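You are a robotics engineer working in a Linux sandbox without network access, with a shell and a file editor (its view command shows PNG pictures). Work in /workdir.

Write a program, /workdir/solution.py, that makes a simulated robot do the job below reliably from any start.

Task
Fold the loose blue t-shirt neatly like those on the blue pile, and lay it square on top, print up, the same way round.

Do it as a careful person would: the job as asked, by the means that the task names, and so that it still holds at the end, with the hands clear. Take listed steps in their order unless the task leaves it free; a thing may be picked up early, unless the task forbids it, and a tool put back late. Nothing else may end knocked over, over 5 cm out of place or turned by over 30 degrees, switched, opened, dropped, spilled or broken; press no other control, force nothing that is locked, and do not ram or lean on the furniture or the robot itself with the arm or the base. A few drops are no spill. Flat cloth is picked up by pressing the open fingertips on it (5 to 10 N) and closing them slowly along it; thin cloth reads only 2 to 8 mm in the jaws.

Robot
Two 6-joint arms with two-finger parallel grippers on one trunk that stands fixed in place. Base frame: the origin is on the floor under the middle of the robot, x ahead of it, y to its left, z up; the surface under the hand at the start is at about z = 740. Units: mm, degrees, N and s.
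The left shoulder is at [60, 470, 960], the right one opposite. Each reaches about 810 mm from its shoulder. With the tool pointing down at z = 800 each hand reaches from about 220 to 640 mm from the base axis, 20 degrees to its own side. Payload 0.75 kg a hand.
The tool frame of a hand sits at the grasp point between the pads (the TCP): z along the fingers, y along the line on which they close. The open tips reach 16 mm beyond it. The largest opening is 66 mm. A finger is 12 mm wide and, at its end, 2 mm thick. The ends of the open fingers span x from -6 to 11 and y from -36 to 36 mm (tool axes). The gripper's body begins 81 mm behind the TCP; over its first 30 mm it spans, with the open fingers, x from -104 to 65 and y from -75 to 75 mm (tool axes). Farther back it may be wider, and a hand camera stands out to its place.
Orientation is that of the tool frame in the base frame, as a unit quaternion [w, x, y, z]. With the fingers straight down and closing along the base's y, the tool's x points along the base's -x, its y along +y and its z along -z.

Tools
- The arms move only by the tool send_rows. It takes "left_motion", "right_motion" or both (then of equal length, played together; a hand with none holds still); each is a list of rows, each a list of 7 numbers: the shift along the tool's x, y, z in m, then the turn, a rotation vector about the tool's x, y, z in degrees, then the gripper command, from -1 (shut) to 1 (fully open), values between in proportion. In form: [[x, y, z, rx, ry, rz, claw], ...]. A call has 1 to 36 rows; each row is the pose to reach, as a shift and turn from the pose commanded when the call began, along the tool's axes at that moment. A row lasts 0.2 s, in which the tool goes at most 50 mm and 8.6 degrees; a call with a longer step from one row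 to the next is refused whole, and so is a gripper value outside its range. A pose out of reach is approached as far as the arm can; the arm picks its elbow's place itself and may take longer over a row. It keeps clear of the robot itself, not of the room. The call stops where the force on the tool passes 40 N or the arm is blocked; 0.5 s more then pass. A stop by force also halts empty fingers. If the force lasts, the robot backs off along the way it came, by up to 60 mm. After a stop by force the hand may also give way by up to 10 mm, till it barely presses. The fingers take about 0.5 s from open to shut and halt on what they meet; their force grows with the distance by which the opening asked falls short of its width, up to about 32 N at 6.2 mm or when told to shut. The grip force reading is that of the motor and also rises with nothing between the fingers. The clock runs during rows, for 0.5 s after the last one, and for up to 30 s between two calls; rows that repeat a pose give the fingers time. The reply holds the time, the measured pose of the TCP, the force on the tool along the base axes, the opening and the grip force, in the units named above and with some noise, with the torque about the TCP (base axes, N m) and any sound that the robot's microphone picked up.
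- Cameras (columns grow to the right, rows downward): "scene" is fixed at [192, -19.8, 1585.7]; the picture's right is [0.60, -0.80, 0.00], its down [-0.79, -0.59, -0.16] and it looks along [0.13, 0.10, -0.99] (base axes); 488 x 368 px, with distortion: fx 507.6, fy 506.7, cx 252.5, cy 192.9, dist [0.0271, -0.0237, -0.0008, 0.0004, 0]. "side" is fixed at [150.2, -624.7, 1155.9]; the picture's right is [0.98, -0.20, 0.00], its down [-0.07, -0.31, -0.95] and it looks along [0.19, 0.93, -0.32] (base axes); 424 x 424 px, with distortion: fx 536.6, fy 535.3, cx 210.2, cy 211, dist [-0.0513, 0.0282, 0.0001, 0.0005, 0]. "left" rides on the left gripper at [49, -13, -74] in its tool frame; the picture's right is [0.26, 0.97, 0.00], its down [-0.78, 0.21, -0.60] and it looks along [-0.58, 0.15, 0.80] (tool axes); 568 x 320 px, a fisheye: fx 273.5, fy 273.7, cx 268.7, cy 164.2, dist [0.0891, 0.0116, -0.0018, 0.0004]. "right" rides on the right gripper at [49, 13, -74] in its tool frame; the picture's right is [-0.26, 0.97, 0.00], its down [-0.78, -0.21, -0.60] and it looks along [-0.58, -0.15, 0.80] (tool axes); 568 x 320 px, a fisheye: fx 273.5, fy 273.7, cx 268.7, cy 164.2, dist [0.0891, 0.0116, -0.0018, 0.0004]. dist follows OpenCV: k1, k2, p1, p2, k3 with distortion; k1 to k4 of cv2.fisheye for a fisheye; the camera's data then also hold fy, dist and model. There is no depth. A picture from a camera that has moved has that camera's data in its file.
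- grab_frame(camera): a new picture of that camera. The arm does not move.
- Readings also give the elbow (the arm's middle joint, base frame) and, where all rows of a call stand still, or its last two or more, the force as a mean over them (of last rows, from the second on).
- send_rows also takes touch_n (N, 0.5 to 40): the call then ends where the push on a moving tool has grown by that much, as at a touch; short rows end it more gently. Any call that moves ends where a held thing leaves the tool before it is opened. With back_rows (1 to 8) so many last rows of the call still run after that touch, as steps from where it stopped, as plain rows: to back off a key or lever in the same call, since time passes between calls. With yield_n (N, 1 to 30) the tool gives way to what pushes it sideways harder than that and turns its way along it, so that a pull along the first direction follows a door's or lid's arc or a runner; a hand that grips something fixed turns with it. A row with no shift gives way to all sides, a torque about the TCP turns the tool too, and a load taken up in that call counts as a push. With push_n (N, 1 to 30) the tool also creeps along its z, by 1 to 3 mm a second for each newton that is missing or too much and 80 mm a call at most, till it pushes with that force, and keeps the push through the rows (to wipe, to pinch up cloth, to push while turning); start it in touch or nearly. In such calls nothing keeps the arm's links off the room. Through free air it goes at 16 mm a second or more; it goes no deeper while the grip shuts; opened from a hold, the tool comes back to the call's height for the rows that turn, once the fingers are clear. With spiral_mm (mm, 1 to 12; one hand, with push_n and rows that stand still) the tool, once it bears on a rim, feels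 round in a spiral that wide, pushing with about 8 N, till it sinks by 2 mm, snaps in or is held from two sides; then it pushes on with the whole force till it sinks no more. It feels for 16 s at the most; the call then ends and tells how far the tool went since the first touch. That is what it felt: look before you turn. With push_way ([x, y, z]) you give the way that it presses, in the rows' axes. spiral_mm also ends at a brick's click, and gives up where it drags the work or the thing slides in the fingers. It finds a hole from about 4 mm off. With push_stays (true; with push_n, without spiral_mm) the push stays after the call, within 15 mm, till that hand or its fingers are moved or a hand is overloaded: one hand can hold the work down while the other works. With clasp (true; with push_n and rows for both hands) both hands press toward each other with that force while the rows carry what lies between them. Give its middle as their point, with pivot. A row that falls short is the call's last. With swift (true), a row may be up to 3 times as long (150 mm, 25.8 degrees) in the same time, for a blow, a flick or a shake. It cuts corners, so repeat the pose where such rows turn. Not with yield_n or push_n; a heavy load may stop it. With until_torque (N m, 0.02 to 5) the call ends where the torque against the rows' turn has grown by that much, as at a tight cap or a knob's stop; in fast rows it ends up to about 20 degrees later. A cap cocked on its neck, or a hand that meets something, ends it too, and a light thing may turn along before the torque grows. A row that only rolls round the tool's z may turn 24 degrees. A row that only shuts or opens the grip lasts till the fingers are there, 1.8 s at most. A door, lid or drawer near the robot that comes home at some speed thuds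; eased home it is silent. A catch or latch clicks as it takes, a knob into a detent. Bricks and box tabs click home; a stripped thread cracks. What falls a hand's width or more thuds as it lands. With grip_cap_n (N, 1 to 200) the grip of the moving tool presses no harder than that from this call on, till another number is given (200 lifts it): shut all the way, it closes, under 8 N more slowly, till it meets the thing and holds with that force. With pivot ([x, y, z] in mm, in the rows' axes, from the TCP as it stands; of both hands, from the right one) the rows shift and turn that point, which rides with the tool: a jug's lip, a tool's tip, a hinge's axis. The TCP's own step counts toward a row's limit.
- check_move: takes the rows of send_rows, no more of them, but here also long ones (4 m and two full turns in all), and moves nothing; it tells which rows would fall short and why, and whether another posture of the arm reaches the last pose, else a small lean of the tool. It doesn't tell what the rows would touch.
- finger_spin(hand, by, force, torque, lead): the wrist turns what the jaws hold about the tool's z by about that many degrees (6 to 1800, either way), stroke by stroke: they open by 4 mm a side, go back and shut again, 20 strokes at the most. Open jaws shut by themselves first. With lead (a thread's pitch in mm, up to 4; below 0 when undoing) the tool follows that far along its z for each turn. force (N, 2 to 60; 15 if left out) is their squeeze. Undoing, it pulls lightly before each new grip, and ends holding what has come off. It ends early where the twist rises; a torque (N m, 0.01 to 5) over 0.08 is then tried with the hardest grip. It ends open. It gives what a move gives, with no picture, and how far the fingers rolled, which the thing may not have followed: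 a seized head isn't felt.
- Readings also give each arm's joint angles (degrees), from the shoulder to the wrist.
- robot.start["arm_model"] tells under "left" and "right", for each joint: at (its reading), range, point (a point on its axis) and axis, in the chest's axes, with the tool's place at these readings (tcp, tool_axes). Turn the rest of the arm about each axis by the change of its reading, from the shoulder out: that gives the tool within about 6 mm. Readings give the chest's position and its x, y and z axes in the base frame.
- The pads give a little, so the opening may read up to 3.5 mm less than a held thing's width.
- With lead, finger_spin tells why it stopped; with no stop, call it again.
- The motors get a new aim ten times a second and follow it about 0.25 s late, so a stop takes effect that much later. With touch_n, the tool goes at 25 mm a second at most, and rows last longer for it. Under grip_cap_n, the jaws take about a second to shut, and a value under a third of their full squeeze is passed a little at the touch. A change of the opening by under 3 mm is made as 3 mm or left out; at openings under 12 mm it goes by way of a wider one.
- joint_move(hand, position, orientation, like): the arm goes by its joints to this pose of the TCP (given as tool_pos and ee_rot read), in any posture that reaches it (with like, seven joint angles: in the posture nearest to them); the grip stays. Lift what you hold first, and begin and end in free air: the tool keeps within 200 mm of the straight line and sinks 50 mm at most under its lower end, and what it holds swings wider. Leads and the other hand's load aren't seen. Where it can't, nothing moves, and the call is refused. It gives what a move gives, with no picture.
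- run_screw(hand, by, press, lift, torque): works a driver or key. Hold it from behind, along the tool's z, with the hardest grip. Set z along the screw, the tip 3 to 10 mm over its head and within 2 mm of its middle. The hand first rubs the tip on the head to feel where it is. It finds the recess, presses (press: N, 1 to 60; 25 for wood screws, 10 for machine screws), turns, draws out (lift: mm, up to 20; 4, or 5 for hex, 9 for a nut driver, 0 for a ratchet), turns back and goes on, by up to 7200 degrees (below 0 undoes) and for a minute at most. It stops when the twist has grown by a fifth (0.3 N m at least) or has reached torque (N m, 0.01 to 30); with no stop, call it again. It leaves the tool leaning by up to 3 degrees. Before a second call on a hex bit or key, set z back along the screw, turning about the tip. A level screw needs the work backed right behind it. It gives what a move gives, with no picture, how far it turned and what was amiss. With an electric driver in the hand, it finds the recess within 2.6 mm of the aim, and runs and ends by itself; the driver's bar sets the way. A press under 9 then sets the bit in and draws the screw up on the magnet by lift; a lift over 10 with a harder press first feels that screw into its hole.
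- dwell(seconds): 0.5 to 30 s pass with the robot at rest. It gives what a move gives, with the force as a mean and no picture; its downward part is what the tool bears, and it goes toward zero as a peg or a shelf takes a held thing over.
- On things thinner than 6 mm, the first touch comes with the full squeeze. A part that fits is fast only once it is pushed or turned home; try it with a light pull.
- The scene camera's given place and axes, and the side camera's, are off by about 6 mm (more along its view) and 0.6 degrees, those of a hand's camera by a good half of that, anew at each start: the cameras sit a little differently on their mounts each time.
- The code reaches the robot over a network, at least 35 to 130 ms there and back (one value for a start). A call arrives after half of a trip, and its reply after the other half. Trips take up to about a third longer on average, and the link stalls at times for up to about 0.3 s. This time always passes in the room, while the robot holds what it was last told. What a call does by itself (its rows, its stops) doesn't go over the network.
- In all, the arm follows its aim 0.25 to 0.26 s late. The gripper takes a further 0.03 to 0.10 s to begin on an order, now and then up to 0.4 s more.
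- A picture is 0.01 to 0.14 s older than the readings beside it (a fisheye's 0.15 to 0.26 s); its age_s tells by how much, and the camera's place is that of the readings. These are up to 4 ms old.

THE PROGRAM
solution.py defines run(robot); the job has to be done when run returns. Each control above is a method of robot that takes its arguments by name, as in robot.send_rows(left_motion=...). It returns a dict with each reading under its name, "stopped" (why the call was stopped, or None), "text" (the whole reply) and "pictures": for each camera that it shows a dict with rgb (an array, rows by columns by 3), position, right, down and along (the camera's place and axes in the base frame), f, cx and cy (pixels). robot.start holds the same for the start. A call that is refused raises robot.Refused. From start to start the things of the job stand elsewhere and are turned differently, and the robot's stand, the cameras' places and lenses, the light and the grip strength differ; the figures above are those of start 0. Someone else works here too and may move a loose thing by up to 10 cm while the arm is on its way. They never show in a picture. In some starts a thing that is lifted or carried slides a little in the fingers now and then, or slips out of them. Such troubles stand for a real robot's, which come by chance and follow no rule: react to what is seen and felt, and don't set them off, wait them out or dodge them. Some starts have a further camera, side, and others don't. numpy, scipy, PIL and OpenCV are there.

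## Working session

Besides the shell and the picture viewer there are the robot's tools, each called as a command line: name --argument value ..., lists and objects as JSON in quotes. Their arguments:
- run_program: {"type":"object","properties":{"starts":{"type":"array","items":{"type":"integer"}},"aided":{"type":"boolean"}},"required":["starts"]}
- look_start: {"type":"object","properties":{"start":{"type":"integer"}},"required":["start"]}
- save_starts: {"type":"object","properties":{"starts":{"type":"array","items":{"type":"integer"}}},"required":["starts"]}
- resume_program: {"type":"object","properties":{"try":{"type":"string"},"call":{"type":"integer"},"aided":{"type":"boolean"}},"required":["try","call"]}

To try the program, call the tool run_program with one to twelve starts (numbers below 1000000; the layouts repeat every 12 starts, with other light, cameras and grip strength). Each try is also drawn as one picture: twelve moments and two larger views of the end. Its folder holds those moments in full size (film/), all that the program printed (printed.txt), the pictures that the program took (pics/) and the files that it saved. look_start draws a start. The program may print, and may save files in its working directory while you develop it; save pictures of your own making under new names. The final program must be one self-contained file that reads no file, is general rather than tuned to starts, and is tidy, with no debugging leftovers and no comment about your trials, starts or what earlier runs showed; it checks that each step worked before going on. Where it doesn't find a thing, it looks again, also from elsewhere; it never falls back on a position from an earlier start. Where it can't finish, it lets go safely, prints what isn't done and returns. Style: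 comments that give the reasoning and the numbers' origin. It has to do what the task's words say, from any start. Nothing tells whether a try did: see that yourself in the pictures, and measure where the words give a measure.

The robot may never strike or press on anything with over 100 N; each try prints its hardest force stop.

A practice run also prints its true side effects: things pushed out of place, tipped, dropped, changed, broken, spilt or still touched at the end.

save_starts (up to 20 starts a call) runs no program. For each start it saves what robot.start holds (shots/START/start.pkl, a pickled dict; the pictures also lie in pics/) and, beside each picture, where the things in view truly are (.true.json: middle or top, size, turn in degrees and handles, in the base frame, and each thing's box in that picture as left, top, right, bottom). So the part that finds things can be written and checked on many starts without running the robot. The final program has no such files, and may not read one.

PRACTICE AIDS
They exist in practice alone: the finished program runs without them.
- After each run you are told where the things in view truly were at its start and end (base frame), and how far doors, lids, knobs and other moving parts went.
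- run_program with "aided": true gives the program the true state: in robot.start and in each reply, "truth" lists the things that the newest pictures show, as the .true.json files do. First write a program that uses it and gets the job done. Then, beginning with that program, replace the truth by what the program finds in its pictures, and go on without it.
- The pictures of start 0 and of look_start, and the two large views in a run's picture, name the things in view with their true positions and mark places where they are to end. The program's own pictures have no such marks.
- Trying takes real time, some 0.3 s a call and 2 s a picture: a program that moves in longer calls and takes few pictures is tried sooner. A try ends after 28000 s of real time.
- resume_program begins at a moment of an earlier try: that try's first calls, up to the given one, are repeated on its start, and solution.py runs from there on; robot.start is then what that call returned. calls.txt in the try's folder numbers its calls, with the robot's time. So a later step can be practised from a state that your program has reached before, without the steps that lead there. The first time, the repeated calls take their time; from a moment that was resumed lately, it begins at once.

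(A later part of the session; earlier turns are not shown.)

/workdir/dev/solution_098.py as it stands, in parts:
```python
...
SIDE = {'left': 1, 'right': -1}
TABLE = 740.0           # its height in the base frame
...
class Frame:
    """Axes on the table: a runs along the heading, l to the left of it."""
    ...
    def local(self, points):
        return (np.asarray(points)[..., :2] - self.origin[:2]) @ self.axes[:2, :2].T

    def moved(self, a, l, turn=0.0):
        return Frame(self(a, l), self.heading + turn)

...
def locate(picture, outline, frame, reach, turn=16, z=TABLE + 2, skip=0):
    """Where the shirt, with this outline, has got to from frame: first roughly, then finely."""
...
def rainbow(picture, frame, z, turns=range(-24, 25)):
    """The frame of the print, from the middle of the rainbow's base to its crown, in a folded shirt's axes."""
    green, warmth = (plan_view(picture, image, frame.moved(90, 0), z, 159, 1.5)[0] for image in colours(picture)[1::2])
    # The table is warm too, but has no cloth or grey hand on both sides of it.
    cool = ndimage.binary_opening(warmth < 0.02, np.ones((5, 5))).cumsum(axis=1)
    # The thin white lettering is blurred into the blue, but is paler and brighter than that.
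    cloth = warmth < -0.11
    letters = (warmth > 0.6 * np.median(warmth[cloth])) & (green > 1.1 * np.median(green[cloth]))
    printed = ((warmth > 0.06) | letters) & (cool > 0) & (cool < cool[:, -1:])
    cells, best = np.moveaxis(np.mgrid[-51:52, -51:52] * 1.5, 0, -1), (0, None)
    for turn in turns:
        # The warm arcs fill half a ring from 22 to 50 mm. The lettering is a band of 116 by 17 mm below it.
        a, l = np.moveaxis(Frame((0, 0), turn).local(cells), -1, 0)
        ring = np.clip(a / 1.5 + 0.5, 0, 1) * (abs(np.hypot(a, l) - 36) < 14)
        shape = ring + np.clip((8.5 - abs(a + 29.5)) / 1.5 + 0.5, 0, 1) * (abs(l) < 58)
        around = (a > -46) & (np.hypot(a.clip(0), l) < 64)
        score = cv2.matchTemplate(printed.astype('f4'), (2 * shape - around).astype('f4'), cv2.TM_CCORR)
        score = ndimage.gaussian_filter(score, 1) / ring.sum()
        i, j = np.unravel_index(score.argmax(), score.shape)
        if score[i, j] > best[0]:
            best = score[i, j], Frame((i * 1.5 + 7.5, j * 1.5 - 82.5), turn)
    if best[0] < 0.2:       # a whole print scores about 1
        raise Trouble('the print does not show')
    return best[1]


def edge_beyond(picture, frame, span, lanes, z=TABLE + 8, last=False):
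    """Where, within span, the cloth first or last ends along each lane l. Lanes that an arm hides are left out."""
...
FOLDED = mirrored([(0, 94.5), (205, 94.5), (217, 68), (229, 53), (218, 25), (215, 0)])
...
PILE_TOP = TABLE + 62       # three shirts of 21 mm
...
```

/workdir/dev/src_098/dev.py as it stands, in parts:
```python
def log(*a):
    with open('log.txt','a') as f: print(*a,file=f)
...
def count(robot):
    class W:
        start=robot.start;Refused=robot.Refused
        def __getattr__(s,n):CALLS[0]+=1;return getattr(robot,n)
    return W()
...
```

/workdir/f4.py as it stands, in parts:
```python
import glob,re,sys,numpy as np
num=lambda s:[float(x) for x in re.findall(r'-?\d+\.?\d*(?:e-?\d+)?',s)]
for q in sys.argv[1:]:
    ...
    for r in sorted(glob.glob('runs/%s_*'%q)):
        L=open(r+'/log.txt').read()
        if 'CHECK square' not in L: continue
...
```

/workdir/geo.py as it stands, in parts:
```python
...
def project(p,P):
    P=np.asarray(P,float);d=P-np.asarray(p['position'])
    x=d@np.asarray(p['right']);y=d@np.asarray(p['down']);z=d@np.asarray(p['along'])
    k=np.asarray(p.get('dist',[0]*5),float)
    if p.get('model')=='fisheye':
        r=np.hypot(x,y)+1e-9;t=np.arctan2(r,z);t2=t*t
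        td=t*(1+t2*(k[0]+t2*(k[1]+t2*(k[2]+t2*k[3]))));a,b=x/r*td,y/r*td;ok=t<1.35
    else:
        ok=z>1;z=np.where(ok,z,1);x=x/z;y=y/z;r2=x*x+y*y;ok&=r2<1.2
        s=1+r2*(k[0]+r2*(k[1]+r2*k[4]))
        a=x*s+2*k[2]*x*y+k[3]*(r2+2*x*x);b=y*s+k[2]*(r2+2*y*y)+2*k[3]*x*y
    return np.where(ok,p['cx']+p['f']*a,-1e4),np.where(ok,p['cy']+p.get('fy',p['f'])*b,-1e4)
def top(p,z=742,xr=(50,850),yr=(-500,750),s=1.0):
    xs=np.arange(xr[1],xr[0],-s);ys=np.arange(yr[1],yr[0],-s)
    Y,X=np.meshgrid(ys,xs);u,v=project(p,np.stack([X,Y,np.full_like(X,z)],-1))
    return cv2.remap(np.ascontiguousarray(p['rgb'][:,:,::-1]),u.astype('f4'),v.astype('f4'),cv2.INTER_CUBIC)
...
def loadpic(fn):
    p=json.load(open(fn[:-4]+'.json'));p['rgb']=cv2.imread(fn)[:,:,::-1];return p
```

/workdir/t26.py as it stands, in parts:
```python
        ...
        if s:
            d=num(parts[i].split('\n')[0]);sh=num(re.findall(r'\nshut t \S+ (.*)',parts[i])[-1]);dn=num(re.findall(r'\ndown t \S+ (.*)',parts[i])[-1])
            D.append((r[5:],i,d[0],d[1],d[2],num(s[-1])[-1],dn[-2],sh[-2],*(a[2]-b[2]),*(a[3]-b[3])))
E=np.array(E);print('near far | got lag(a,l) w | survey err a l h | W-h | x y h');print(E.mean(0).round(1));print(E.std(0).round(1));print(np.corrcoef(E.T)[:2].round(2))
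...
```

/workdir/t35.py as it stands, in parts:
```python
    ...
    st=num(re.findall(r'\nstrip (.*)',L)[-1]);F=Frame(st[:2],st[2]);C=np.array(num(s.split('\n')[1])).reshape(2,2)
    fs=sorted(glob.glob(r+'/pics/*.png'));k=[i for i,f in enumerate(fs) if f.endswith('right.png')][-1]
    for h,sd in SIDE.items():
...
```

View /workdir/m1.png

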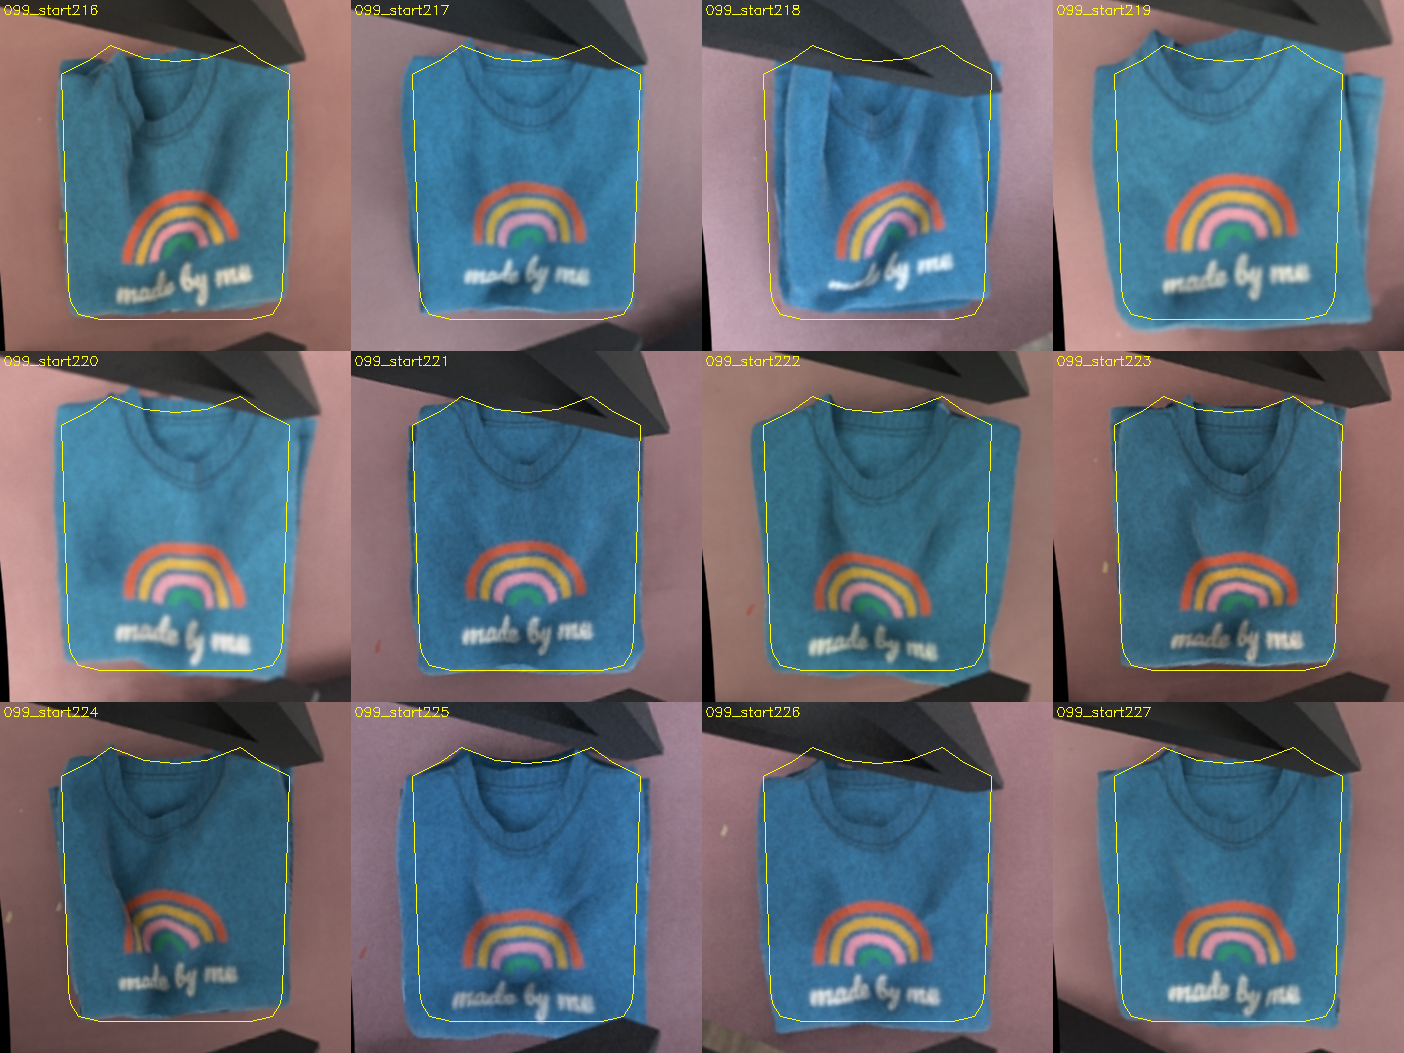

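```bash
cd /workdir; cat > f6.py <<'E'
# print score at each stage for any run (aided or not)
import glob,cv2,numpy as np,sys,re
from geo import *
src=open('dev/solution_098.py').read().replace("    if best[0] < 0.2:       # a whole print scores about 1","    SC.append(best[0])\n    if best[0] < 0.2:")
SC=[];exec(src)
num=lambda s:[float(x) for x in re.findall(r'-?\d+\.?\d*(?:e-?\d+)?',s)]
def sc(p,F,z):
    try:f=rainbow(p,F,z,range(-24,25,2))
    except Trouble:f=Frame((0,0),0)
    return SC[-1],f
for q in sys.argv[1:]:
  A=[]
  for r in sorted(glob.glob(f'runs/{q}_*')):
    k=r.split('start')[1]
    fs=[f for f in sorted(glob.glob(r+'/pics/*.png')) if '/000_' not in f]
    P=[loadpic(f) for f in fs];top=[i for i,(f,p) in enumerate(zip(fs,P)) if 'left' in f and p['position'][2]>1060 and p['along'][2]<-.9]
    s=[i for i,f in enumerate(fs) if 'scene' in f];half=max(i for i in s if i<top[0]);later=[i for i in s if i>top[0]]
    t=[l.split() for l in open('tr.txt') if l.startswith(q+'_'+k+' ')]
    if t:t=t[0];F=Frame(np.array(t[9:11],float),float(t[11])+90).moved(-114.5,0)
    else:
        x=num(re.findall(r'\nPILE bare (.*)',open(r+'/log.txt').read())[-1]);F=Frame(x[:2],x[3]).moved(-114.5,0)
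    try:
        H=locate(P[half],FOLDED,Frame((440,0),180),120,32,TABLE+14);R=locate(P[later[2]],FOLDED,F.moved(52,-335),120,32,TABLE+14)
    except Trouble:print(r,'?');continue
    over=[i for i in top if i>later[3]]
    o=[sc(P[i],F,PILE_TOP+28) for i in over]
    row=[sc(P[half],H,TABLE+28)[0],sc(P[later[2]],R,TABLE+28)[0],o[0][0],o[1][0] if len(o)>1 else np.nan,o[-1][0],len(o)-1]
    A.append(row);print(r[5:],np.round(row,2),[round(f.origin[0]) for _,f in o])
  A=np.array(A);print(q,'half round over draw1 end n',np.nanmean(A,0).round(2),'min',np.nanmin(A,0).round(2),'\n')
E
(python f6.py 091 096 098 > /tmp/a.txt &  python f6.py 090 097 099 > /tmp/b.txt; wait); cat /tmp/a.txt /tmp/b.txt
```

```text
091_start168 [0.99 0.86 0.86 0.67 0.65 2.  ] [106, 78, 45]
091_start169 [1.03 0.98 0.92 0.72 0.63 2.  ] [108, 98, 62]
091_start170 [1.09 0.99 0.94 0.73 0.72 2.  ] [102, 88, 58]
091_start171 [1.08 0.9  0.95 0.79 0.73 2.  ] [130, 111, 78]
091_start172 [1.01 0.74 0.89 0.78 0.65 2.  ] [140, 105, 66]
091_start173 [1.02 0.81 0.9  0.74 0.63 2.  ] [110, 78, 34]
091_start174 [1.11 0.86 0.95 0.76 0.61 2.  ] [126, 100, 66]
091_start175 [1.09 0.9  0.84 0.75 0.54 2.  ] [126, 108, 63]
091_start176 [1.04 0.78 0.81 0.59 0.59 1.  ] [112, 70]
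091_start177 [0.99 0.77 0.96 0.78 0.6  2.  ] [122, 98, 63]
091_start178 [1.1  0.84 1.01 0.82 0.79 2.  ] [96, 69, 26]
091_start179 [1.07 0.63 0.88 0.65 0.6  2.  ] [128, 100, 70]
091 half round over draw1 end n [1.05 0.84 0.91 0.73 0.65 1.92] min [0.99 0.63 0.81 0.59 0.54 1.  ] 

096_start180 [1.04 0.83 0.88 0.72 0.7  2.  ] [111, 99, 66]
096_start181 [0.97 0.91 0.78 0.66 0.65 2.  ] [111, 92, 58]
096_start182 [1.08 0.94 0.93 0.69 0.67 2.  ] [98, 86, 52]
096_start183 [1.05 0.8  1.01 0.95 0.97 2.  ] [126, 123, 75]
096_start184 [1.06 0.73 0.95 0.73 0.76 2.  ] [117, 98, 62]
096_start185 [1.03 0.93 0.97 0.76 0.73 2.  ] [92, 68, 33]
096_start186 [1.14 0.99 0.97 0.84 0.8  2.  ] [126, 110, 74]
096_start187 [1.05 0.94 0.94 0.68 0.61 2.  ] [140, 120, 80]
096_start188 [1.08 0.94 0.87 0.83 0.83 1.  ] [112, 78]
096_start189 [1.02 0.96 0.97 0.83 0.85 2.  ] [123, 100, 64]
096_start190 [1.07 1.01 0.98 0.89 0.79 2.  ] [98, 70, 40]
096_start191 [1.02 0.87 1.   0.84 0.69 2.  ] [128, 106, 74]
096 half round over draw1 end n [1.05 0.9  0.94 0.79 0.76 1.92] min [0.97 0.73 0.78 0.66 0.61 1.  ] 

098_start204 [1.07 0.92 0.91 0.77 0.73 2.  ] [108, 90, 58]
098_start205 [1.08 0.95 0.85 0.76 0.7  2.  ] [100, 90, 56]
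098_start206 [1.04 0.93 0.9  0.68 0.61 3.  ] [100, 96, 92, 45]
098_start207 [0.91 0.87 0.93 0.75 0.71 2.  ] [124, 106, 74]
098_start208 [1.1  0.87 0.96 0.76 0.74 2.  ] [130, 94, 63]
098_start209 [1.11 0.94 0.98 0.89 0.91 2.  ] [106, 72, 34]
098_start210 [1.04 0.87 0.95 0.84 0.66 2.  ] [122, 99, 60]
098_start211 [1.07 0.94 0.98 0.7  0.66 2.  ] [140, 118, 84]
098_start212 [1.09 0.9  0.9  0.73 0.73 1.  ] [108, 68]
098_start213 [1.06 0.78 0.96 0.84 0.78 2.  ] [118, 94, 62]
098_start214 [1.04 0.9  0.95 0.79 0.77 2.  ] [92, 58, 22]
098_start215 [1.05 0.91 0.95 0.78 0.8  2.  ] [116, 102, 64]
098 half round over draw1 end n [1.06 0.9  0.93 0.77 0.73 2.  ] min [0.91 0.78 0.85 0.68 0.61 1.  ] 

090_start156 [1.08 1.02 0.83 0.64 0.44 2.  ] [96, 86, 46]
090_start157 [1.01 0.93 0.83 0.7  0.54 2.  ] [106, 98, 56]
090_start158 [1.1  1.   0.89 0.69 0.69 1.  ] [88, 52]
090_start159 [1.1  0.96 0.95 0.89 0.82 2.  ] [123, 108, 70]
090_start160 [1.07 0.94 0.94 0.88 0.68 2.  ] [129, 92, 63]
090_start161 [1.11 0.98 0.92 0.69 0.65 2.  ] [110, 80, 46]
090_start162 [1.06 0.79 0.96 0.87 0.79 2.  ] [123, 93, 62]
090_start163 [0.97 0.83 0.93 0.69 0.48 2.  ] [128, 105, 72]
090_start164 [1.11 0.84 0.89 0.76 0.66 2.  ] [123, 112, 75]
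090_start165 [1.07 0.86 1.01 0.85 0.71 2.  ] [123, 100, 63]
090_start166 [1.06 0.87 0.96 0.82 0.88 2.  ] [96, 72, 27]
090_start167 [1.07 0.96 0.91 0.72 0.62 2.  ] [124, 104, 68]
090 half round over draw1 end n [1.07 0.91 0.92 0.77 0.66 1.92] min [0.97 0.79 0.83 0.64 0.44 1.  ] 

097_start192 [0.95 0.93 0.91 0.73 0.72 2.  ] [102, 87, 51]
097_start193 [1.04 0.98 0.84 0.74 0.66 2.  ] [114, 106, 76]
097_start194 [1.13 0.89 0.82 0.68 0.58 2.  ] [98, 94, 63]
097_start195 [0.95 0.91 1.   0.76 0.69 2.  ] [134, 111, 74]
097_start196 [1.07 0.81 0.91 0.88 0.81 2.  ] [123, 102, 72]
097_start197 [1.12 1.03 0.96 0.78 0.85 2.  ] [117, 87, 57]
097_start198 [1.07 0.78 0.89 0.76 0.65 2.  ] [124, 104, 74]
097_start199 [1.06 0.82 0.91 0.67 0.67 2.  ] [128, 108, 74]
097_start200 [1.06 0.98 0.86 0.67 0.67 1.  ] [104, 81]
097_start201 [1.03 0.84 0.98 0.92 0.87 2.  ] [124, 87, 62]
097_start202 [1.03 0.84 0.91 0.79 0.78 2.  ] [99, 66, 36]
097_start203 [0.99 0.11 0.95 0.82 0.75 2.  ] [130, 100, 80]
097 half round over draw1 end n [1.04 0.83 0.91 0.77 0.72 1.92] min [0.95 0.11 0.82 0.67 0.58 1.  ] 

099_start216 [1.08 1.04 0.92 0.82 0.72 3.  ] [104, 98, 90, 54]
099_start217 [1.08 0.97 0.82 0.67 0.66 2.  ] [114, 102, 70]
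099_start218 [1.08 1.02 0.9  0.73 0.52 3.  ] [98, 86, 78, 52]
099_start219 [1.07 0.97 0.93 0.88 0.9  2.  ] [136, 108, 81]
099_start220 [1.11 0.88 0.97 0.92 0.81 2.  ] [126, 98, 70]
099_start221 [1.13 0.92 0.92 0.7  0.7  2.  ] [110, 84, 50]
099_start222 [0.95 0.32 0.87 0.73 0.68 2.  ] [132, 104, 68]
099_start223 [1.06 0.82 0.94 0.7  0.66 2.  ] [134, 120, 76]
099_start224 [1.07 0.91 0.79 0.56 0.56 1.  ] [120, 84]
099_start225 [1.05 0.78 0.89 0.72 0.71 2.  ] [122, 105, 57]
099_start226 [1.03 0.85 0.9  0.79 0.74 2.  ] [94, 72, 32]
099_start227 [1.05 0.83 0.9  0.85 0.75 2.  ] [126, 99, 63]
099 half round over draw1 end n [1.06 0.86 0.9  0.76 0.7  2.08] min [0.95 0.32 0.79 0.56 0.52 1.  ] 
```

```bash
cd /workdir; cat > f7.py <<'E'
import glob,re,sys,numpy as np,ast
num=lambda s:[float(x) for x in re.findall(r'-?\d+\.?\d*(?:e-?\d+)?',s)]
R=[]
for q in sys.argv[1:]:
  for r in sorted(glob.glob('runs/%s_*'%q)):
    L=open(r+'/log.txt').read();T={}
    for m in re.finditer(r'\nTRUTH (\w+) (.*)',L):T[m.group(1)]=ast.literal_eval(m.group(2))
    if 'end' not in T: continue
    def off(t):
        c=np.array(T[t]['corners'],float)[:,:2];n=np.array(T[t]['neck'],float)[:2];h=np.array(T[t]['own_corners'],float)[:2,:2]
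        mid=c.mean(0);ax=(n-mid)/np.linalg.norm(n-mid);a=(c-mid)@ax;o=np.argsort(a)
        f=c[o[:2]].mean(0);e=c[o[0]]-c[o[1]];la=e/np.linalg.norm(e);la*=np.sign(ax[0]*la[1]-ax[1]*la[0])
        far=c[o[2:]];far=far[np.argsort(-far@la)];h=h[np.argsort(-h@la)]
        return (n-h.mean(0))@la,np.linalg.norm(h[0]-h[1]),(far[0]-h[0])@la,(h[1]-far[1])@la
    t=L[L.rfind('\nP '):L.rfind('CHECK square')]
    w=float(re.findall(r'\nshut .* w(\S+)',t)[-1]);w2=float(re.findall(r'\nlaid .* w(\S+)',t)[-1]);g=num(re.findall(r'\ngot (.*)',t)[-1])
    s=[off(x) for x in('half','round','over','end')]
    row=[*[x[0] for x in s],*[x[1] for x in s],*s[1][2:],*s[3][2:],w,w2,g[0],g[1]]
    R.append(row);print(r[5:],'neck-hem',np.round(row[:4]).astype(int),'hemw',np.round(row[4:8]).astype(int),'round L R',np.round(row[8:10]).astype(int),'end L R',np.round(row[10:12]).astype(int),'w',w,w2,'got',g[:2],'n',t.count('MISS'))
R=np.array(R);np.save('dev/f7.npy',R);print(R.mean(0).round(1));print(R.std(0).round(1))
for y,n in((R[:,3],'end off'),(R[:,3]-R[:,1],'tow shift')):print(n,[np.corrcoef(R[:,j],y)[0,1].round(2).item() for j in range(R.shape[1])])
E
python f7.py 089 090 096 097 099
```

```text
089_start144 neck-hem [-12 -16  -1   7] hemw [147 148 141 143] round L R [12 26] end L R [22 13] w 11.1 10.5 got [102.0, 67.0] n 0
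089_start145 neck-hem [-17 -20   5   6] hemw [149 148 143 145] round L R [ 6 25] end L R [21 17] w 10.4 10.1 got [102.0, 68.0] n 0
089_start146 neck-hem [-29 -32  -8  -6] hemw [146 148 134 136] round L R [ 1 10] end L R [36 27] w 9.9 9.5 got [101.0, 74.0] n 0
089_start147 neck-hem [-24 -24 -10 -10] hemw [155 153 148 151] round L R [19 17] end L R [21 13] w 10.4 9.2 got [102.0, 68.0] n 0
089_start148 neck-hem [-34 -38 -24 -16] hemw [147 148 151 149] round L R [ 8 20] end L R [17 23] w 8.6 8.3 got [104.0, 70.0] n 0
089_start149 neck-hem [-11 -12   2  -3] hemw [153 155 138 149] round L R [20 10] end L R [24 24] w 9.2 8.1 got [101.0, 69.0] n 0
089_start150 neck-hem [-10 -14   2   8] hemw [157 157 139 141] round L R [14 15] end L R [22 22] w 9.2 8.6 got [99.0, 69.0] n 0
089_start151 neck-hem [-2 -4  3  1] hemw [155 156 150 156] round L R [19 11] end L R [23 14] w 10.6 10.2 got [102.0, 73.0] n 0
089_start152 neck-hem [-2 -3 13 11] hemw [150 149 139 137] round L R [14  7] end L R [21 25] w 9.0 8.2 got [100.0, 68.0] n 0
089_start153 neck-hem [-11 -19   1  -1] hemw [138 139 140 143] round L R [ 7 31] end L R [23 20] w 10.3 8.9 got [103.0, 68.0] n 0
089_start154 neck-hem [-26 -31 -14 -13] hemw [136 136 141 141] round L R [ 7 37] end L R [24 24] w 9.8 9.4 got [102.0, 69.0] n 0
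089_start155 neck-hem [-22 -25  -9 -13] hemw [143 143 123 122] round L R [ 7 34] end L R [20 34] w 8.5 8.3 got [103.0, 69.0] n 0
090_start156 neck-hem [ 1 -1 12 16] hemw [149 148 145 146] round L R [ 7 22] end L R [22 22] w 10.8 9.7 got [102.0, 69.0] n 0
090_start157 neck-hem [-19 -21  -4  -2] hemw [145 146 142 144] round L R [14 30] end L R [23 14] w 9.2 8.8 got [101.0, 71.0] n 0
090_start158 neck-hem [-27 -28  -8 -11] hemw [141 141 133 137] round L R [15 39] end L R [26 44] w 8.6 7.4 got [103.0, 77.0] n 0
090_start159 neck-hem [-22 -24   7   5] hemw [140 140 140 141] round L R [ 1 24] end L R [27 20] w 9.4 8.4 got [102.0, 68.0] n 0
090_start160 neck-hem [11 10 35 33] hemw [106 107 127 128] round L R [52 19] end L R [61 17] w 7.7 6.8 got [104.0, 75.0] n 0
090_start161 neck-hem [ 2 -1  7  4] hemw [151 150 146 150] round L R [20 13] end L R [24 20] w 8.6 8.6 got [104.0, 66.0] n 0
090_start162 neck-hem [-6 -7  5  0] hemw [163 161 145 152] round L R [16 13] end L R [20 19] w 8.7 8.4 got [101.0, 71.0] n 0
090_start163 neck-hem [ 3  3 11 11] hemw [154 153 142 148] round L R [12 13] end L R [19 15] w 12.2 10.7 got [101.0, 62.0] n 0
090_start164 neck-hem [-21 -23  -7  -8] hemw [157 158 144 150] round L R [-9 23] end L R [23 22] w 8.7 8.4 got [101.0, 73.0] n 0
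090_start165 neck-hem [ -9 -10   0   0] hemw [148 148 136 138] round L R [13 15] end L R [24 14] w 11.6 10.9 got [104.0, 64.0] n 0
090_start166 neck-hem [-10 -14  13  11] hemw [147 148 133 141] round L R [13 19] end L R [39 19] w 10.6 9.9 got [100.0, 74.0] n 0
090_start167 neck-hem [ -7 -13   8   7] hemw [137 135 131 128] round L R [26 26] end L R [29 21] w 10.6 9.9 got [101.0, 70.0] n 0
096_start180 neck-hem [ 4  4 25 26] hemw [131 131 150 147] round L R [20 26] end L R [21 -4] w 10.4 10.1 got [103.0, 68.0] n 0
096_start181 neck-hem [-34 -34 -11  -7] hemw [144 144 136 141] round L R [ 7 38] end L R [ 8 28] w 9.8 8.6 got [103.0, 68.0] n 0
096_start182 neck-hem [-21 -23  -6  -6] hemw [141 140 134 134] round L R [25 39] end L R [31 35] w 8.7 8.1 got [101.0, 72.0] n 0
096_start183 neck-hem [-21 -28 -14 -13] hemw [139 140 136 133] round L R [ 2 42] end L R [27 35] w 9.9 9.2 got [105.0, 70.0] n 0
096_start184 neck-hem [ 4  2 16 13] hemw [134 135 118 119] round L R [32 15] end L R [50 20] w 11.6 9.5 got [103.0, 73.0] n 0
096_start185 neck-hem [ 7  7 23 18] hemw [160 159 140 143] round L R [18 13] end L R [19 29] w 8.1 8.1 got [101.0, 72.0] n 0
096_start186 neck-hem [-4 -7  9  6] hemw [151 149 128 132] round L R [10 18] end L R [27 30] w 8.8 8.3 got [102.0, 71.0] n 0
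096_start187 neck-hem [-22 -24  -9  -9] hemw [146 150 150 151] round L R [15 23] end L R [28 22] w 10.5 10.2 got [103.0, 71.0] n 0
096_start188 neck-hem [ 7  6 23 22] hemw [143 143 136 131] round L R [34  0] end L R [53  1] w 9.0 8.2 got [101.0, 70.0] n 0
096_start189 neck-hem [17 14 36 37] hemw [157 157 165 170] round L R [10 16] end L R [22 21] w 12.0 10.5 got [102.0, 65.0] n 0
096_start190 neck-hem [ -9 -11   1   2] hemw [131 130 141 140] round L R [12 32] end L R [23  8] w 11.5 10.4 got [102.0, 69.0] n 0
096_start191 neck-hem [-6 -6  9 11] hemw [158 157 151 154] round L R [14 10] end L R [24 15] w 10.0 9.7 got [102.0, 69.0] n 0
097_start192 neck-hem [-11 -12   2   3] hemw [155 155 153 153] round L R [12 18] end L R [20 15] w 10.8 10.2 got [102.0, 69.0] n 0
097_start193 neck-hem [ -6 -12   5   5] hemw [149 150 148 149] round L R [-2 31] end L R [13 36] w 11.6 10.9 got [101.0, 73.0] n 0
097_start194 neck-hem [-7 -6 -1  1] hemw [133 133 134 134] round L R [30 17] end L R [32 15] w 10.4 9.6 got [101.0, 69.0] n 0
097_start195 neck-hem [-23 -27  -7  -9] hemw [151 150 140 145] round L R [ 7 32] end L R [24 14] w 10.9 10.1 got [103.0, 70.0] n 0
097_start196 neck-hem [-26 -28 -17 -22] hemw [142 141 136 142] round L R [15 40] end L R [17 37] w 10.3 9.5 got [102.0, 73.0] n 0
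097_start197 neck-hem [-6 -7 -5  0] hemw [153 153 157 162] round L R [ 7 22] end L R [17 43] w 9.9 9.8 got [101.0, 68.0] n 0
097_start198 neck-hem [-13 -14   0  -5] hemw [154 152 144 147] round L R [10 17] end L R [21 24] w 10.0 9.8 got [100.0, 70.0] n 0
097_start199 neck-hem [-19 -20  -8  -9] hemw [155 157 138 144] round L R [24 10] end L R [32 22] w 10.4 10.1 got [102.0, 77.0] n 0
097_start200 neck-hem [-25 -24 -10 -13] hemw [156 155 151 153] round L R [13 22] end L R [16 20] w 9.6 9.3 got [100.0, 76.0] n 0
097_start201 neck-hem [-5 -7 14  9] hemw [156 155 128 140] round L R [17  8] end L R [27 18] w 9.8 9.4 got [102.0, 71.0] n 0
097_start202 neck-hem [-11 -11   6   4] hemw [135 134 128 133] round L R [14 28] end L R [34 33] w 10.8 10.2 got [102.0, 69.0] n 0
097_start203 neck-hem [ 4  2 20 21] hemw [93 94 93 95] round L R [58 28] end L R [60 24] w 8.4 7.8 got [102.0, 70.0] n 0
099_start216 neck-hem [-2 -3 15 18] hemw [160 161 146 149] round L R [14  8] end L R [24 17] w 9.6 9.2 got [102.0, 68.0] n 0
099_start217 neck-hem [-21 -23  -8  -8] hemw [147 147 138 138] round L R [ 7 36] end L R [16 25] w 9.8 9.1 got [103.0, 69.0] n 0
099_start218 neck-hem [-5 -5 20 26] hemw [150 152 155 152] round L R [ 9 10] end L R [20 16] w 8.3 7.4 got [102.0, 68.0] n 0
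099_start219 neck-hem [-4 -5 34 36] hemw [130 131 135 141] round L R [22 27] end L R [ 53 -14] w 7.2 6.7 got [104.0, 68.0] n 0
099_start220 neck-hem [-11 -12   5   5] hemw [155 158 146 149] round L R [13 10] end L R [26 18] w 11.6 10.5 got [103.0, 68.0] n 0
099_start221 neck-hem [-13 -14  -5  -5] hemw [143 142 135 136] round L R [17 15] end L R [24 34] w 9.1 9.1 got [104.0, 67.0] n 0
099_start222 neck-hem [-14 -16   3  -1] hemw [152 150 139 146] round L R [11 24] end L R [29 23] w 8.5 8.0 got [100.0, 68.0] n 0
099_start223 neck-hem [-21 -23  -4  -6] hemw [146 146 145 150] round L R [12 26] end L R [23 11] w 11.1 10.7 got [101.0, 71.0] n 0
099_start224 neck-hem [-4 -6  6  4] hemw [157 158 153 153] round L R [16 10] end L R [22 24] w 9.4 9.1 got [100.0, 70.0] n 0
099_start225 neck-hem [-12 -14   4   4] hemw [144 143 142 144] round L R [23 26] end L R [27 22] w 10.0 9.6 got [100.0, 71.0] n 0
099_start226 neck-hem [ 7  6 10 10] hemw [151 151 143 147] round L R [12  5] end L R [20 22] w 9.2 8.7 got [102.0, 69.0] n 0
099_start227 neck-hem [-5 -6 -1 -1] hemw [160 161 149 154] round L R [14  3] end L R [27 16] w 9.7 9.4 got [102.0, 68.0] n 0
[-10.6 -12.6   3.6   3.4 146.3 146.3 140.2 142.8  14.8  20.7  26.2  20.9
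   9.8   9.2 101.9  69.8]
[11.3 11.8 12.6 12.7 11.9 11.8 10.4 10.9 10.7 10.1 10.3  9.8  1.1  1.
  1.2  2.8]
end off [0.84, 0.83, 0.97, 1.0, -0.24, -0.24, -0.03, -0.06, 0.42, -0.39, 0.47, -0.49, -0.09, -0.18, -0.01, -0.25]
tow shift [-0.14, -0.16, 0.3, 0.41, -0.3, -0.28, -0.07, -0.12, -0.05, 0.25, 0.27, -0.33, -0.17, -0.25, 0.13, -0.01]
```

```bash
cd /workdir; cat t30.py; cat t31.py; grep -A12 "^corners" runs/099_start219/log.txt | grep -v press | cut -c1-200; grep -h -A3 "swung" runs/096_start189/log.txt runs/090_start160/log.txt runs/099_start219/log.txt| cut -c1-220
```

```text
# first landing of the half fold: what tells the upper half's offset from the lower
import glob,numpy as np,re,sys,ast,cv2,pickle
from geo import loadpic
exec(open('dev/solution_087.py').read())
np.set_printoptions(suppress=True,linewidth=220)
num=lambda s:[float(x) for x in re.findall(r'-?\d+\.?\d*(?:e-?\d+)?',s)]
D=[];ims=[]
for r in sorted(sum((glob.glob('runs/%s*'%q) for q in sys.argv[1].split(',')),[])):
    try:L=open(r+'/log.txt').read()
    except:continue
    if 'TRUTH half' not in L or 'TRUTH land' not in L or '  aside' not in L:continue
    try:ck=ast.literal_eval(open(r+'/ck_tow.txt').read());err=np.array(ck[1][3][1])
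    except Exception as e:print(r,e);continue
    pre,post=L.split('\n  aside ',1)
    s=num(re.findall(r'\nstrip (.*)',pre)[-1]);F=Frame(s[:2],s[2])
    aside=np.array([float(x) for x in post.split('\n')[0].strip('[]').split()])
    ld=num(re.findall(r'\nland t \S+ (.*)',post)[0]);tips=np.array([np.add(ld[0:3],ld[3:6]),np.add(ld[10:13],ld[13:16])])
    n=int(re.findall(r'MARK land (\d+)',post)[0])
    sc=sorted(glob.glob(r+'/pics/*scene.png'))
    fs=sorted(glob.glob(r+'/pics/*.png'));k=[i for i,f in enumerate(fs) if f.endswith('right.png')][-1]
    f=[f for f in fs[k:] if 'scene' in f][0];p=loadpic(f);p['position']=np.array(p['position'])+err
    T=[ast.literal_eval(t) for t in re.findall(r'TRUTH (?:land|half) (.*)',post)]
    E=re.findall(r'TRUTH end (.*)',post)
    D.append(dict(r=r[5:],F=F.origin[:2].tolist()+[F.heading],aside=aside,tips=tips,f=f,err=err,T=T,E=E and ast.literal_eval(E[-1]),strip=s,fl=fs[k-1],fr=fs[k],T0=ast.literal_eval(re.findall(r'TRUTH drawn (.*)',pre)[-1])))
    im=np.ascontiguousarray(plan_view(p,np.ascontiguousarray(p['rgb'][:,:,::-1]),F.moved(120,0),TABLE+8,150,1.25)[0][::-1,::-1])
    for t in F.local(tips):cv2.circle(im,(int((150-t[1])/1.25),int((270-t[0])/1.25)),3,(0,0,255),1)
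    cv2.putText(im,r[5:],(3,14),0,0.4,(0,255,255),1);ims.append(im)
pickle.dump(D,open('dev/land.pkl','wb'));print(len(D))
c=6;ims=ims[-30:]
while len(ims)%c:ims.append(ims[0]*0)
cv2.imwrite('m.png',np.vstack([np.hstack(ims[i:i+c]) for i in range(0,len(ims),c)]))
import glob,numpy as np,re,sys,ast,cv2,pickle
from geo import loadpic
exec(open('dev/solution_087.py').read())
np.set_printoptions(suppress=True,linewidth=220)
D=pickle.load(open('dev/land.pkl','rb'));R=[]
for d in D:
    F=Frame(d['F'][:2],d['F'][2]);p=loadpic(d['f']);p['position']=np.array(p['position'])+d['err']
    tips=F.local(d['tips']);T=d['T'][0]
    c=F.local(np.array(T['corners'],float));c=c[np.argsort(c[:,0])];n=F.local(np.array(T['neck'],float));own=F.local(np.array(T['own_corners'],float))[:2]
    hemc=c[:2,1].mean();hemo=own[:,1].mean()
    H=d['T'][-1];nh=F.local(np.array(H['neck'],float));oh=F.local(np.array(H['own_corners'],float))[:2]
    # hem's sides by the scene camera
    l,e=edge_beyond(p,F.moved(0,0,180),(-60,60),np.arange(-50,51),TABLE+3)
    hem=-np.median(e) if len(e)>5 else 0
    ed=[]
    for side in(1,-1):
        _,e=edge_beyond(p,F.moved(0,0,90*side),(50,150),-side*(hem+np.arange(5,35)),TABLE+6)
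        ed.append(side*np.median(e) if len(e)>5 else np.nan)
    a=d['aside'];seen=np.abs(a)<22;cor=np.where(seen,a,0.6*np.sum(a,where=seen)).clip(-12,12).mean()
    s0=F.local(np.array(d['T0']['corners'],float));s0=s0[np.argsort(s0[:,0])];n0=F.local(np.array(d['T0']['neck'],float));o0=F.local(np.array(d['T0']['own_corners'],float))[:2,1].mean()
    row=[n[1]-hemo,nh[1]-oh[:,1].mean(),cor,tips[:,1].mean(),n[1],hemo,hemc,np.mean(ed),ed[0]-ed[1],hem,n0[1],o0,s0[:2,1].mean(),s0[2:,1].mean()]
    R.append(row);print(d['r'].ljust(13),np.round(row),np.round(ed))
R=np.array(R);np.save('dev/t31.npy',R)
print('off1 offH cor tips neck hemo hemc hemS wS hem n0 o0 h0 s0');print(np.nanmean(R,0).round(1));print(np.nanstd(R,0).round(1))
def reg(name,y,*X):
    A=np.c_[np.ones(len(y)),*X];ok=np.isfinite(A).all(1);c=np.linalg.lstsq(A[ok],y[ok],rcond=None)[0];print(name,ok.sum(),c.round(2),'sd',y[ok].std().round(1),'->',(y[ok]-A[ok]@c).std().round(1))
o1,oH,cor,tp,n,ho,hc,hs,w,hem,n0,o0,h0,s0=R.T
reg('offH~off1,cor',oH,o1,cor);reg('off1~cor',o1,cor);reg('off1~tips-hemo',o1,tp-ho);reg('off1~tips-hemS',o1,tp-hs);reg('off1~tips,hemS',o1,tp,hs);reg('off1~tips,hemS,cor',o1,tp,hs,cor)
reg('offH~tips,hemS,cor',oH,tp,hs,cor);reg('hemo~hemS',ho-o0,hs);reg('neck~tips',n-n0,tp)
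print('--- cleaner target')
k=-(n0-s0)+(o0-h0);t1=o1+k;tH=oH+k
print(np.round([t1.mean(),t1.std(),tH.mean(),tH.std()],1))
reg('t1~cor',t1,cor);reg('t1~tips-hemS',t1,tp-hs);reg('t1~tips,hemS,cor',t1,tp,hs,cor);reg('tH~tips,hemS,cor',tH,tp,hs,cor);reg('tH~t1,cor',tH,t1,cor)
W=[];TE=[];SW=[]
for d,kk in zip(D,k):
    if not d['E']:W.append(np.nan);TE.append(np.nan);SW.append(np.nan);continue
    T=d['E'];c=np.array(T['corners'],float)[:,:2];nn=np.array(T['neck'],float)[:2];h=np.array(T['own_corners'],float)[:2,:2]
    c=c[np.argsort(np.linalg.norm(c-nn,axis=1))];G=Frame(c[2:].mean(0),bearing(c[:2].mean(0)-c[2:].mean(0)))
    W.append(np.ptp(G.local(c)[:,1]));TE.append(-(G.local(nn)[1]-G.local(h.mean(0))[1])+kk);SW.append(np.mean(d['strip'][4:9]))
W,TE,SW=map(np.array,(W,TE,SW))
for x in sorted(zip(TE.round(),W.round(),SW,[d['r'] for d in D])):print(*x)
ok=np.isfinite(W)
reg('W~SW,|TE|',W[ok],SW[ok]-183,abs(TE[ok]));reg('W~SW,TE,TE2',W[ok],SW[ok]-183,TE[ok],TE[ok]**2/10)
S=np.array([d['strip'][4:9] for d in D]);print(S[ok].mean(0),S[ok].std(0),[np.corrcoef(S[ok,i],W[ok])[0,1].round(2) for i in range(5)])
corners [array([424.,  85.]), array([422., -85.])]
  look left [ 3. 12.] -2 0.97 lag [-3. -1.  7.] tilt 28.0 az -45.0 rise 0
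  look right [ 2. -3.] -2 0.99 lag [2. 3. 5.] tilt 22.0 az 45.0 rise 0
down t 72.2 | l [612.  94. 732.] e[ 2. -5. 13.] F[-11.   8.  12.] w44.4 | r [590. -82. 733.] e[ 2.  6. 14.] F[-7. -5. 10.] w43.5
  look left [10. -6.] -6 0.97 lag [ 2. -5. 13.] tilt 28.0 az -45.0 rise -2
  miss left [ 7. -4.]
  look right [2. 2.] 0 0.99 lag [ 2.  6. 14.] tilt 22.0 az 45.0 rise -2
  miss right [3. 0.]
shut t 74.3 | l [612.  94. 732.] e[ -1. -11.  13.] F[-6.  2.  9.] w3.2 | r [590. -82. 733.] e[-0. 12. 15.] F[-13.  -8.   9.] w3.5
unmoved [20.  2.] 0.98
  swung [ 6. -4. -0.  6.] tips [ 64. -65.]
  aside [-6. -6.]
land t 87.0 | l [281.  84. 774.] e[ 5. -3.  4.] F[ 2. -2.  4.] w1.8 | r [275. -50. 774.] e[4. 3. 5.] F[ 2. -0.  3.] w3.0
MARK land 14
--
  swung [10. -0. -6.] tips [ 72. -72.]
  aside [-4. -4.]
land t 81.4 | l [288. 115. 774.] e[ 5. -4.  6.] F[ 3. -2.  3.] w3.2 | r [275. -36. 774.] e[3. 3. 5.] F[2. 2. 3.] w3.1
MARK land 14
--
  swung [10.  6.  6. -8.] tips [ 77. -64.]
  aside [-2. -2.]
land t 79.9 | l [270. 113. 774.] e[ 5. -1.  5.] F[2. 0. 4.] w2.6 | r [253. -28. 774.] e[5. 0. 6.] F[1. 2. 4.] w3.2
MARK land 13
```

```bash
cd /workdir; cat > f8.py <<'E'
import glob,numpy as np,re,sys,ast,cv2,pickle
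from geo import loadpic
exec(open('dev/solution_098.py').read())
np.set_printoptions(suppress=True,linewidth=220)
num=lambda s:[float(x) for x in re.findall(r'-?\d+\.?\d*(?:e-?\d+)?',s)]
D=[];ims=[]
for r in sorted(sum((glob.glob('runs/%s_*'%q) for q in sys.argv[1:]),[])):
    L=open(r+'/log.txt').read()
    if 'TRUTH end' not in L:continue
    err=np.array(ast.literal_eval(open(r+'/ck_tow.txt').read())[1][3][1])
    pre,post=L.split('\n  aside ',1)
    s=num(re.findall(r'\nstrip (.*)',pre)[-1]);F=Frame(s[:2],s[2]);aside=num(post.split('\n')[0])[0]
    lands=[num(x) for x in re.findall(r'\nland t \S+ (.*)',post)]
    tp=[F.local(np.array([np.add(ld[0:3],ld[3:6]),np.add(ld[10:13],ld[13:16])])) for ld in lands];tips=tp[0]
    fs=sorted(glob.glob(r+'/pics/*.png'));k=[i for i,f in enumerate(fs) if f.endswith('right.png')][-1]
    p=loadpic([f for f in fs[k:] if 'scene' in f][0]);p['position']=np.array(p['position'])+err
    hp={'left':loadpic(fs[k-1]),'right':loadpic(fs[k])};sw=[]
    for (h,side),t in zip(SIDE.items(),tips):
        for picture,lanes,z in((p,np.arange(32,70),TABLE+8),(hp[h],t[0]+np.arange(-35,20),TABLE+5)):
            _,e=edge_beyond(picture,F.moved(0,0,90*side),(45,150),-side*lanes,z)
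            sw.append(side*(np.median(e)-s[4]/2) if len(e)>5 else np.nan)
    T={}
    for m in re.finditer(r'\nTRUTH (\w+) (.*)',L):T.setdefault(m.group(1),[]).append(ast.literal_eval(m.group(2)))
    def nh(t):return F.local(np.array(t['neck'],float))[1],F.local(np.array(t['own_corners'],float))[:2,1].mean()
    rb=[num(x) for x in re.findall(r'\nrainbow (.*)',post)][:len(lands)+1]
    c=num(re.findall(r'\ncorners (.*)',pre)[-1]);sh=num(re.findall(r'\nshut t \S+ (.*)',pre)[-1])
    got=F.local(np.array([np.add(sh[0:3],sh[3:6]),np.add(sh[10:13],sh[13:16])]))
    lk=[num(x)[:2] for h in('left','right') for x in [re.findall(r'\n  look %s (.*)'%h,pre[pre.rfind('\ncorners'):])[0]]]
    D.append(dict(r=r[5:],aside=aside,tips=tp,sw=sw,T0=nh(T['drawn'][-1]),T1=nh(T['land'][0]),T2=nh(T['land'][-1]),TH=nh(T['half'][-1]),rb=rb,c=c,got=got,lk=lk,w=[lands[0][9],lands[0][19]],F=s[:3],f=fs[k:k+3],err=err))
pickle.dump(D,open('dev/f8.pkl','wb'));print(len(D))
E
python f8.py 089 090 096 097 099; cat > f9.py <<'E'
import pickle,numpy as np
np.set_printoptions(suppress=True,linewidth=220)
D=pickle.load(open('dev/f8.pkl','rb'));E=np.load('dev/f7.npy')
g=lambda f:np.array([f(d) for d in D],float)
aside=g(lambda d:d['aside']);tips=g(lambda d:d['tips'][0][:,1].mean());tips2=g(lambda d:d['tips'][-1][:,1].mean());sw=g(lambda d:d['sw'])
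n0,h0=g(lambda d:d['T0']).T;n1,h1=g(lambda d:d['T1']).T;n2,h2=g(lambda d:d['T2']).T;nH,hH=g(lambda d:d['TH']).T
print('seen',np.isfinite(sw).mean(0),'mean',np.nanmean(sw,0).round(1),np.nanstd(sw,0).round(1))
for n,v in dict(n0=n0,h0=h0,n1=n1,h1=h1,n2=n2,h2=h2,nH=nH,hH=hH,tips=tips,tips2=tips2,aside=aside,off0=n0-h0,off1=n1-h1,off2=n2-h2,offH=nH-hH).items():print(n,v.mean().round(1),v.std().round(1),end=' | ')
print()
def reg(name,y,*X):
    A=np.c_[np.ones(len(y)),*X];ok=np.isfinite(A).all(1);c=np.linalg.lstsq(A[ok],y[ok],rcond=None)[0];n=ok.sum()
    print(name,n,c.round(2),'sd',y[ok].std().round(1),'->',((y[ok]-A[ok]@c).std()*np.sqrt(n/(n-A.shape[1]))).round(1))
for i,n in enumerate(('sL','hL','sR','hR')):reg('h1-h0~'+n,h1-h0,sw[:,i]);reg('   n1-h1~tips-'+n,n1-h1,tips-sw[:,i])
S=np.where(np.isfinite(sw),sw-np.nanmean(sw,0),0)
reg('n1-n0~tips',n1-n0,tips);reg('n1~tips',n1,tips)
reg('off1~all',n1-h1,tips,S);reg('offH~all,aside',nH-hH,tips,S,aside);reg('end~all,aside',-E[:,3],tips,S,aside)
reg('offH~off1,aside',nH-hH,n1-h1,aside);reg('offH~off0',nH-hH,n0-h0);reg('end~off0',-E[:,3],n0-h0)
reg('end~aside',-E[:,3],aside)
lk=g(lambda d:np.array(d['lk']).ravel());got=g(lambda d:d['got'].ravel());c=g(lambda d:d['c']);w=g(lambda d:d['w'])
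rb1=g(lambda d:d['rb'][0][2:4]);rb2=g(lambda d:d['rb'][-2][2:4]);rbH=g(lambda d:d['rb'][-1][2:4])
for n,X in dict(lk=lk,got=got,c=c,w=w,rb1=rb1,rb2=rb2,rbH=rbH,F=g(lambda d:d['F'])).items():reg('offH~'+n,nH-hH,X);reg('   end~'+n,-E[:,3],X)
E
python f9.py
```

```text
60
seen [0.9        0.96666667 0.88333333 0.78333333] mean [ 2.4  1.6 -3.  -3.2] [4.1 7.1 4.3 7. ]
n0 -0.5 4.3 | h0 -3.4 7.6 | n1 8.8 7.4 | h1 -2.4 6.3 | n2 8.7 8.5 | h2 -3.1 6.7 | nH 7.0 9.2 | hH -3.1 6.7 | tips 3.5 3.7 | tips2 4.1 5.1 | aside -1.0 4.3 | off0 2.9 8.1 | off1 11.2 9.7 | off2 11.8 10.1 | offH 10.2 11.3 | 
h1-h0~sL 54 [-1.64  1.08] sd 5.2 -> 2.8
   n1-h1~tips-sL 54 [11.08  0.4 ] sd 10.1 -> 10.1
h1-h0~hL 58 [1.17 0.05] sd 5.0 -> 5.1
   n1-h1~tips-hL 58 [10.66  0.4 ] sd 9.7 -> 9.5
h1-h0~sR 53 [3.75 0.93] sd 5.1 -> 3.2
   n1-h1~tips-sR 53 [9.95 0.34] sd 9.6 -> 9.6
h1-h0~hR 47 [2.8  0.32] sd 5.3 -> 4.9
   n1-h1~tips-hR 47 [6.82 0.4 ] sd 9.2 -> 9.0
n1-n0~tips 60 [7.5  0.53] sd 6.8 -> 6.6
n1~tips 60 [7.14 0.48] sd 7.4 -> 7.3
off1~all 60 [ 7.39  1.1   0.09 -0.32  0.05 -0.34] sd 9.7 -> 9.2
offH~all,aside 60 [ 3.84  1.51 -0.25 -0.31 -0.15 -0.37 -1.17] sd 11.3 -> 11.3
end~all,aside 60 [-9.35  1.52 -0.16 -0.45 -0.44 -0.08 -0.73] sd 12.7 -> 12.7
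offH~off1,aside 60 [-2.59  1.08 -0.69] sd 11.3 -> 4.6
offH~off0 60 [7.62 0.89] sd 11.3 -> 8.8
end~off0 60 [-5.28  0.66] sd 12.7 -> 11.8
end~aside 60 [-3.22  0.18] sd 12.7 -> 12.9
offH~lk 60 [ 8.72 -0.74 -0.26  0.11 -1.23] sd 11.3 -> 9.8
   end~lk 60 [-4.51 -0.51 -0.14 -0.06 -1.01] sd 12.7 -> 12.3
offH~got 60 [210.52  -0.26  -0.24  -0.26  -0.49] sd 11.3 -> 10.7
   end~got 60 [92.24 -0.18 -0.16 -0.09 -0.39] sd 12.7 -> 12.9
offH~c 60 [-57.85   1.1   -0.38  -0.9   -0.16] sd 11.3 -> 10.4
   end~c 60 [-32.85   0.86  -0.03  -0.75   0.21] sd 12.7 -> 12.7
offH~w 60 [ 8.5   3.92 -3.47] sd 11.3 -> 11.2
   end~w 60 [-13.81   7.4   -3.9 ] sd 12.7 -> 12.4
offH~rb1 60 [ 6.89 -0.69  0.  ] sd 11.3 -> 10.3
   end~rb1 60 [-6.28 -0.6   0.  ] sd 12.7 -> 12.2
offH~rb2 60 [ 5.99 -0.68  0.  ] sd 11.3 -> 10.0
   end~rb2 60 [-7.13 -0.61  0.  ] sd 12.7 -> 12.0
offH~rbH 60 [ 5.92 -1.18 -1.88] sd 11.3 -> 9.3
   end~rbH 60 [-7.03 -1.12 -1.23] sd 12.7 -> 11.6
offH~F 60 [33.86 -0.12 -0.23 -2.18] sd 11.3 -> 11.3
   end~F 60 [-8.99  0.03 -0.36 -2.98] sd 12.7 -> 12.7
```

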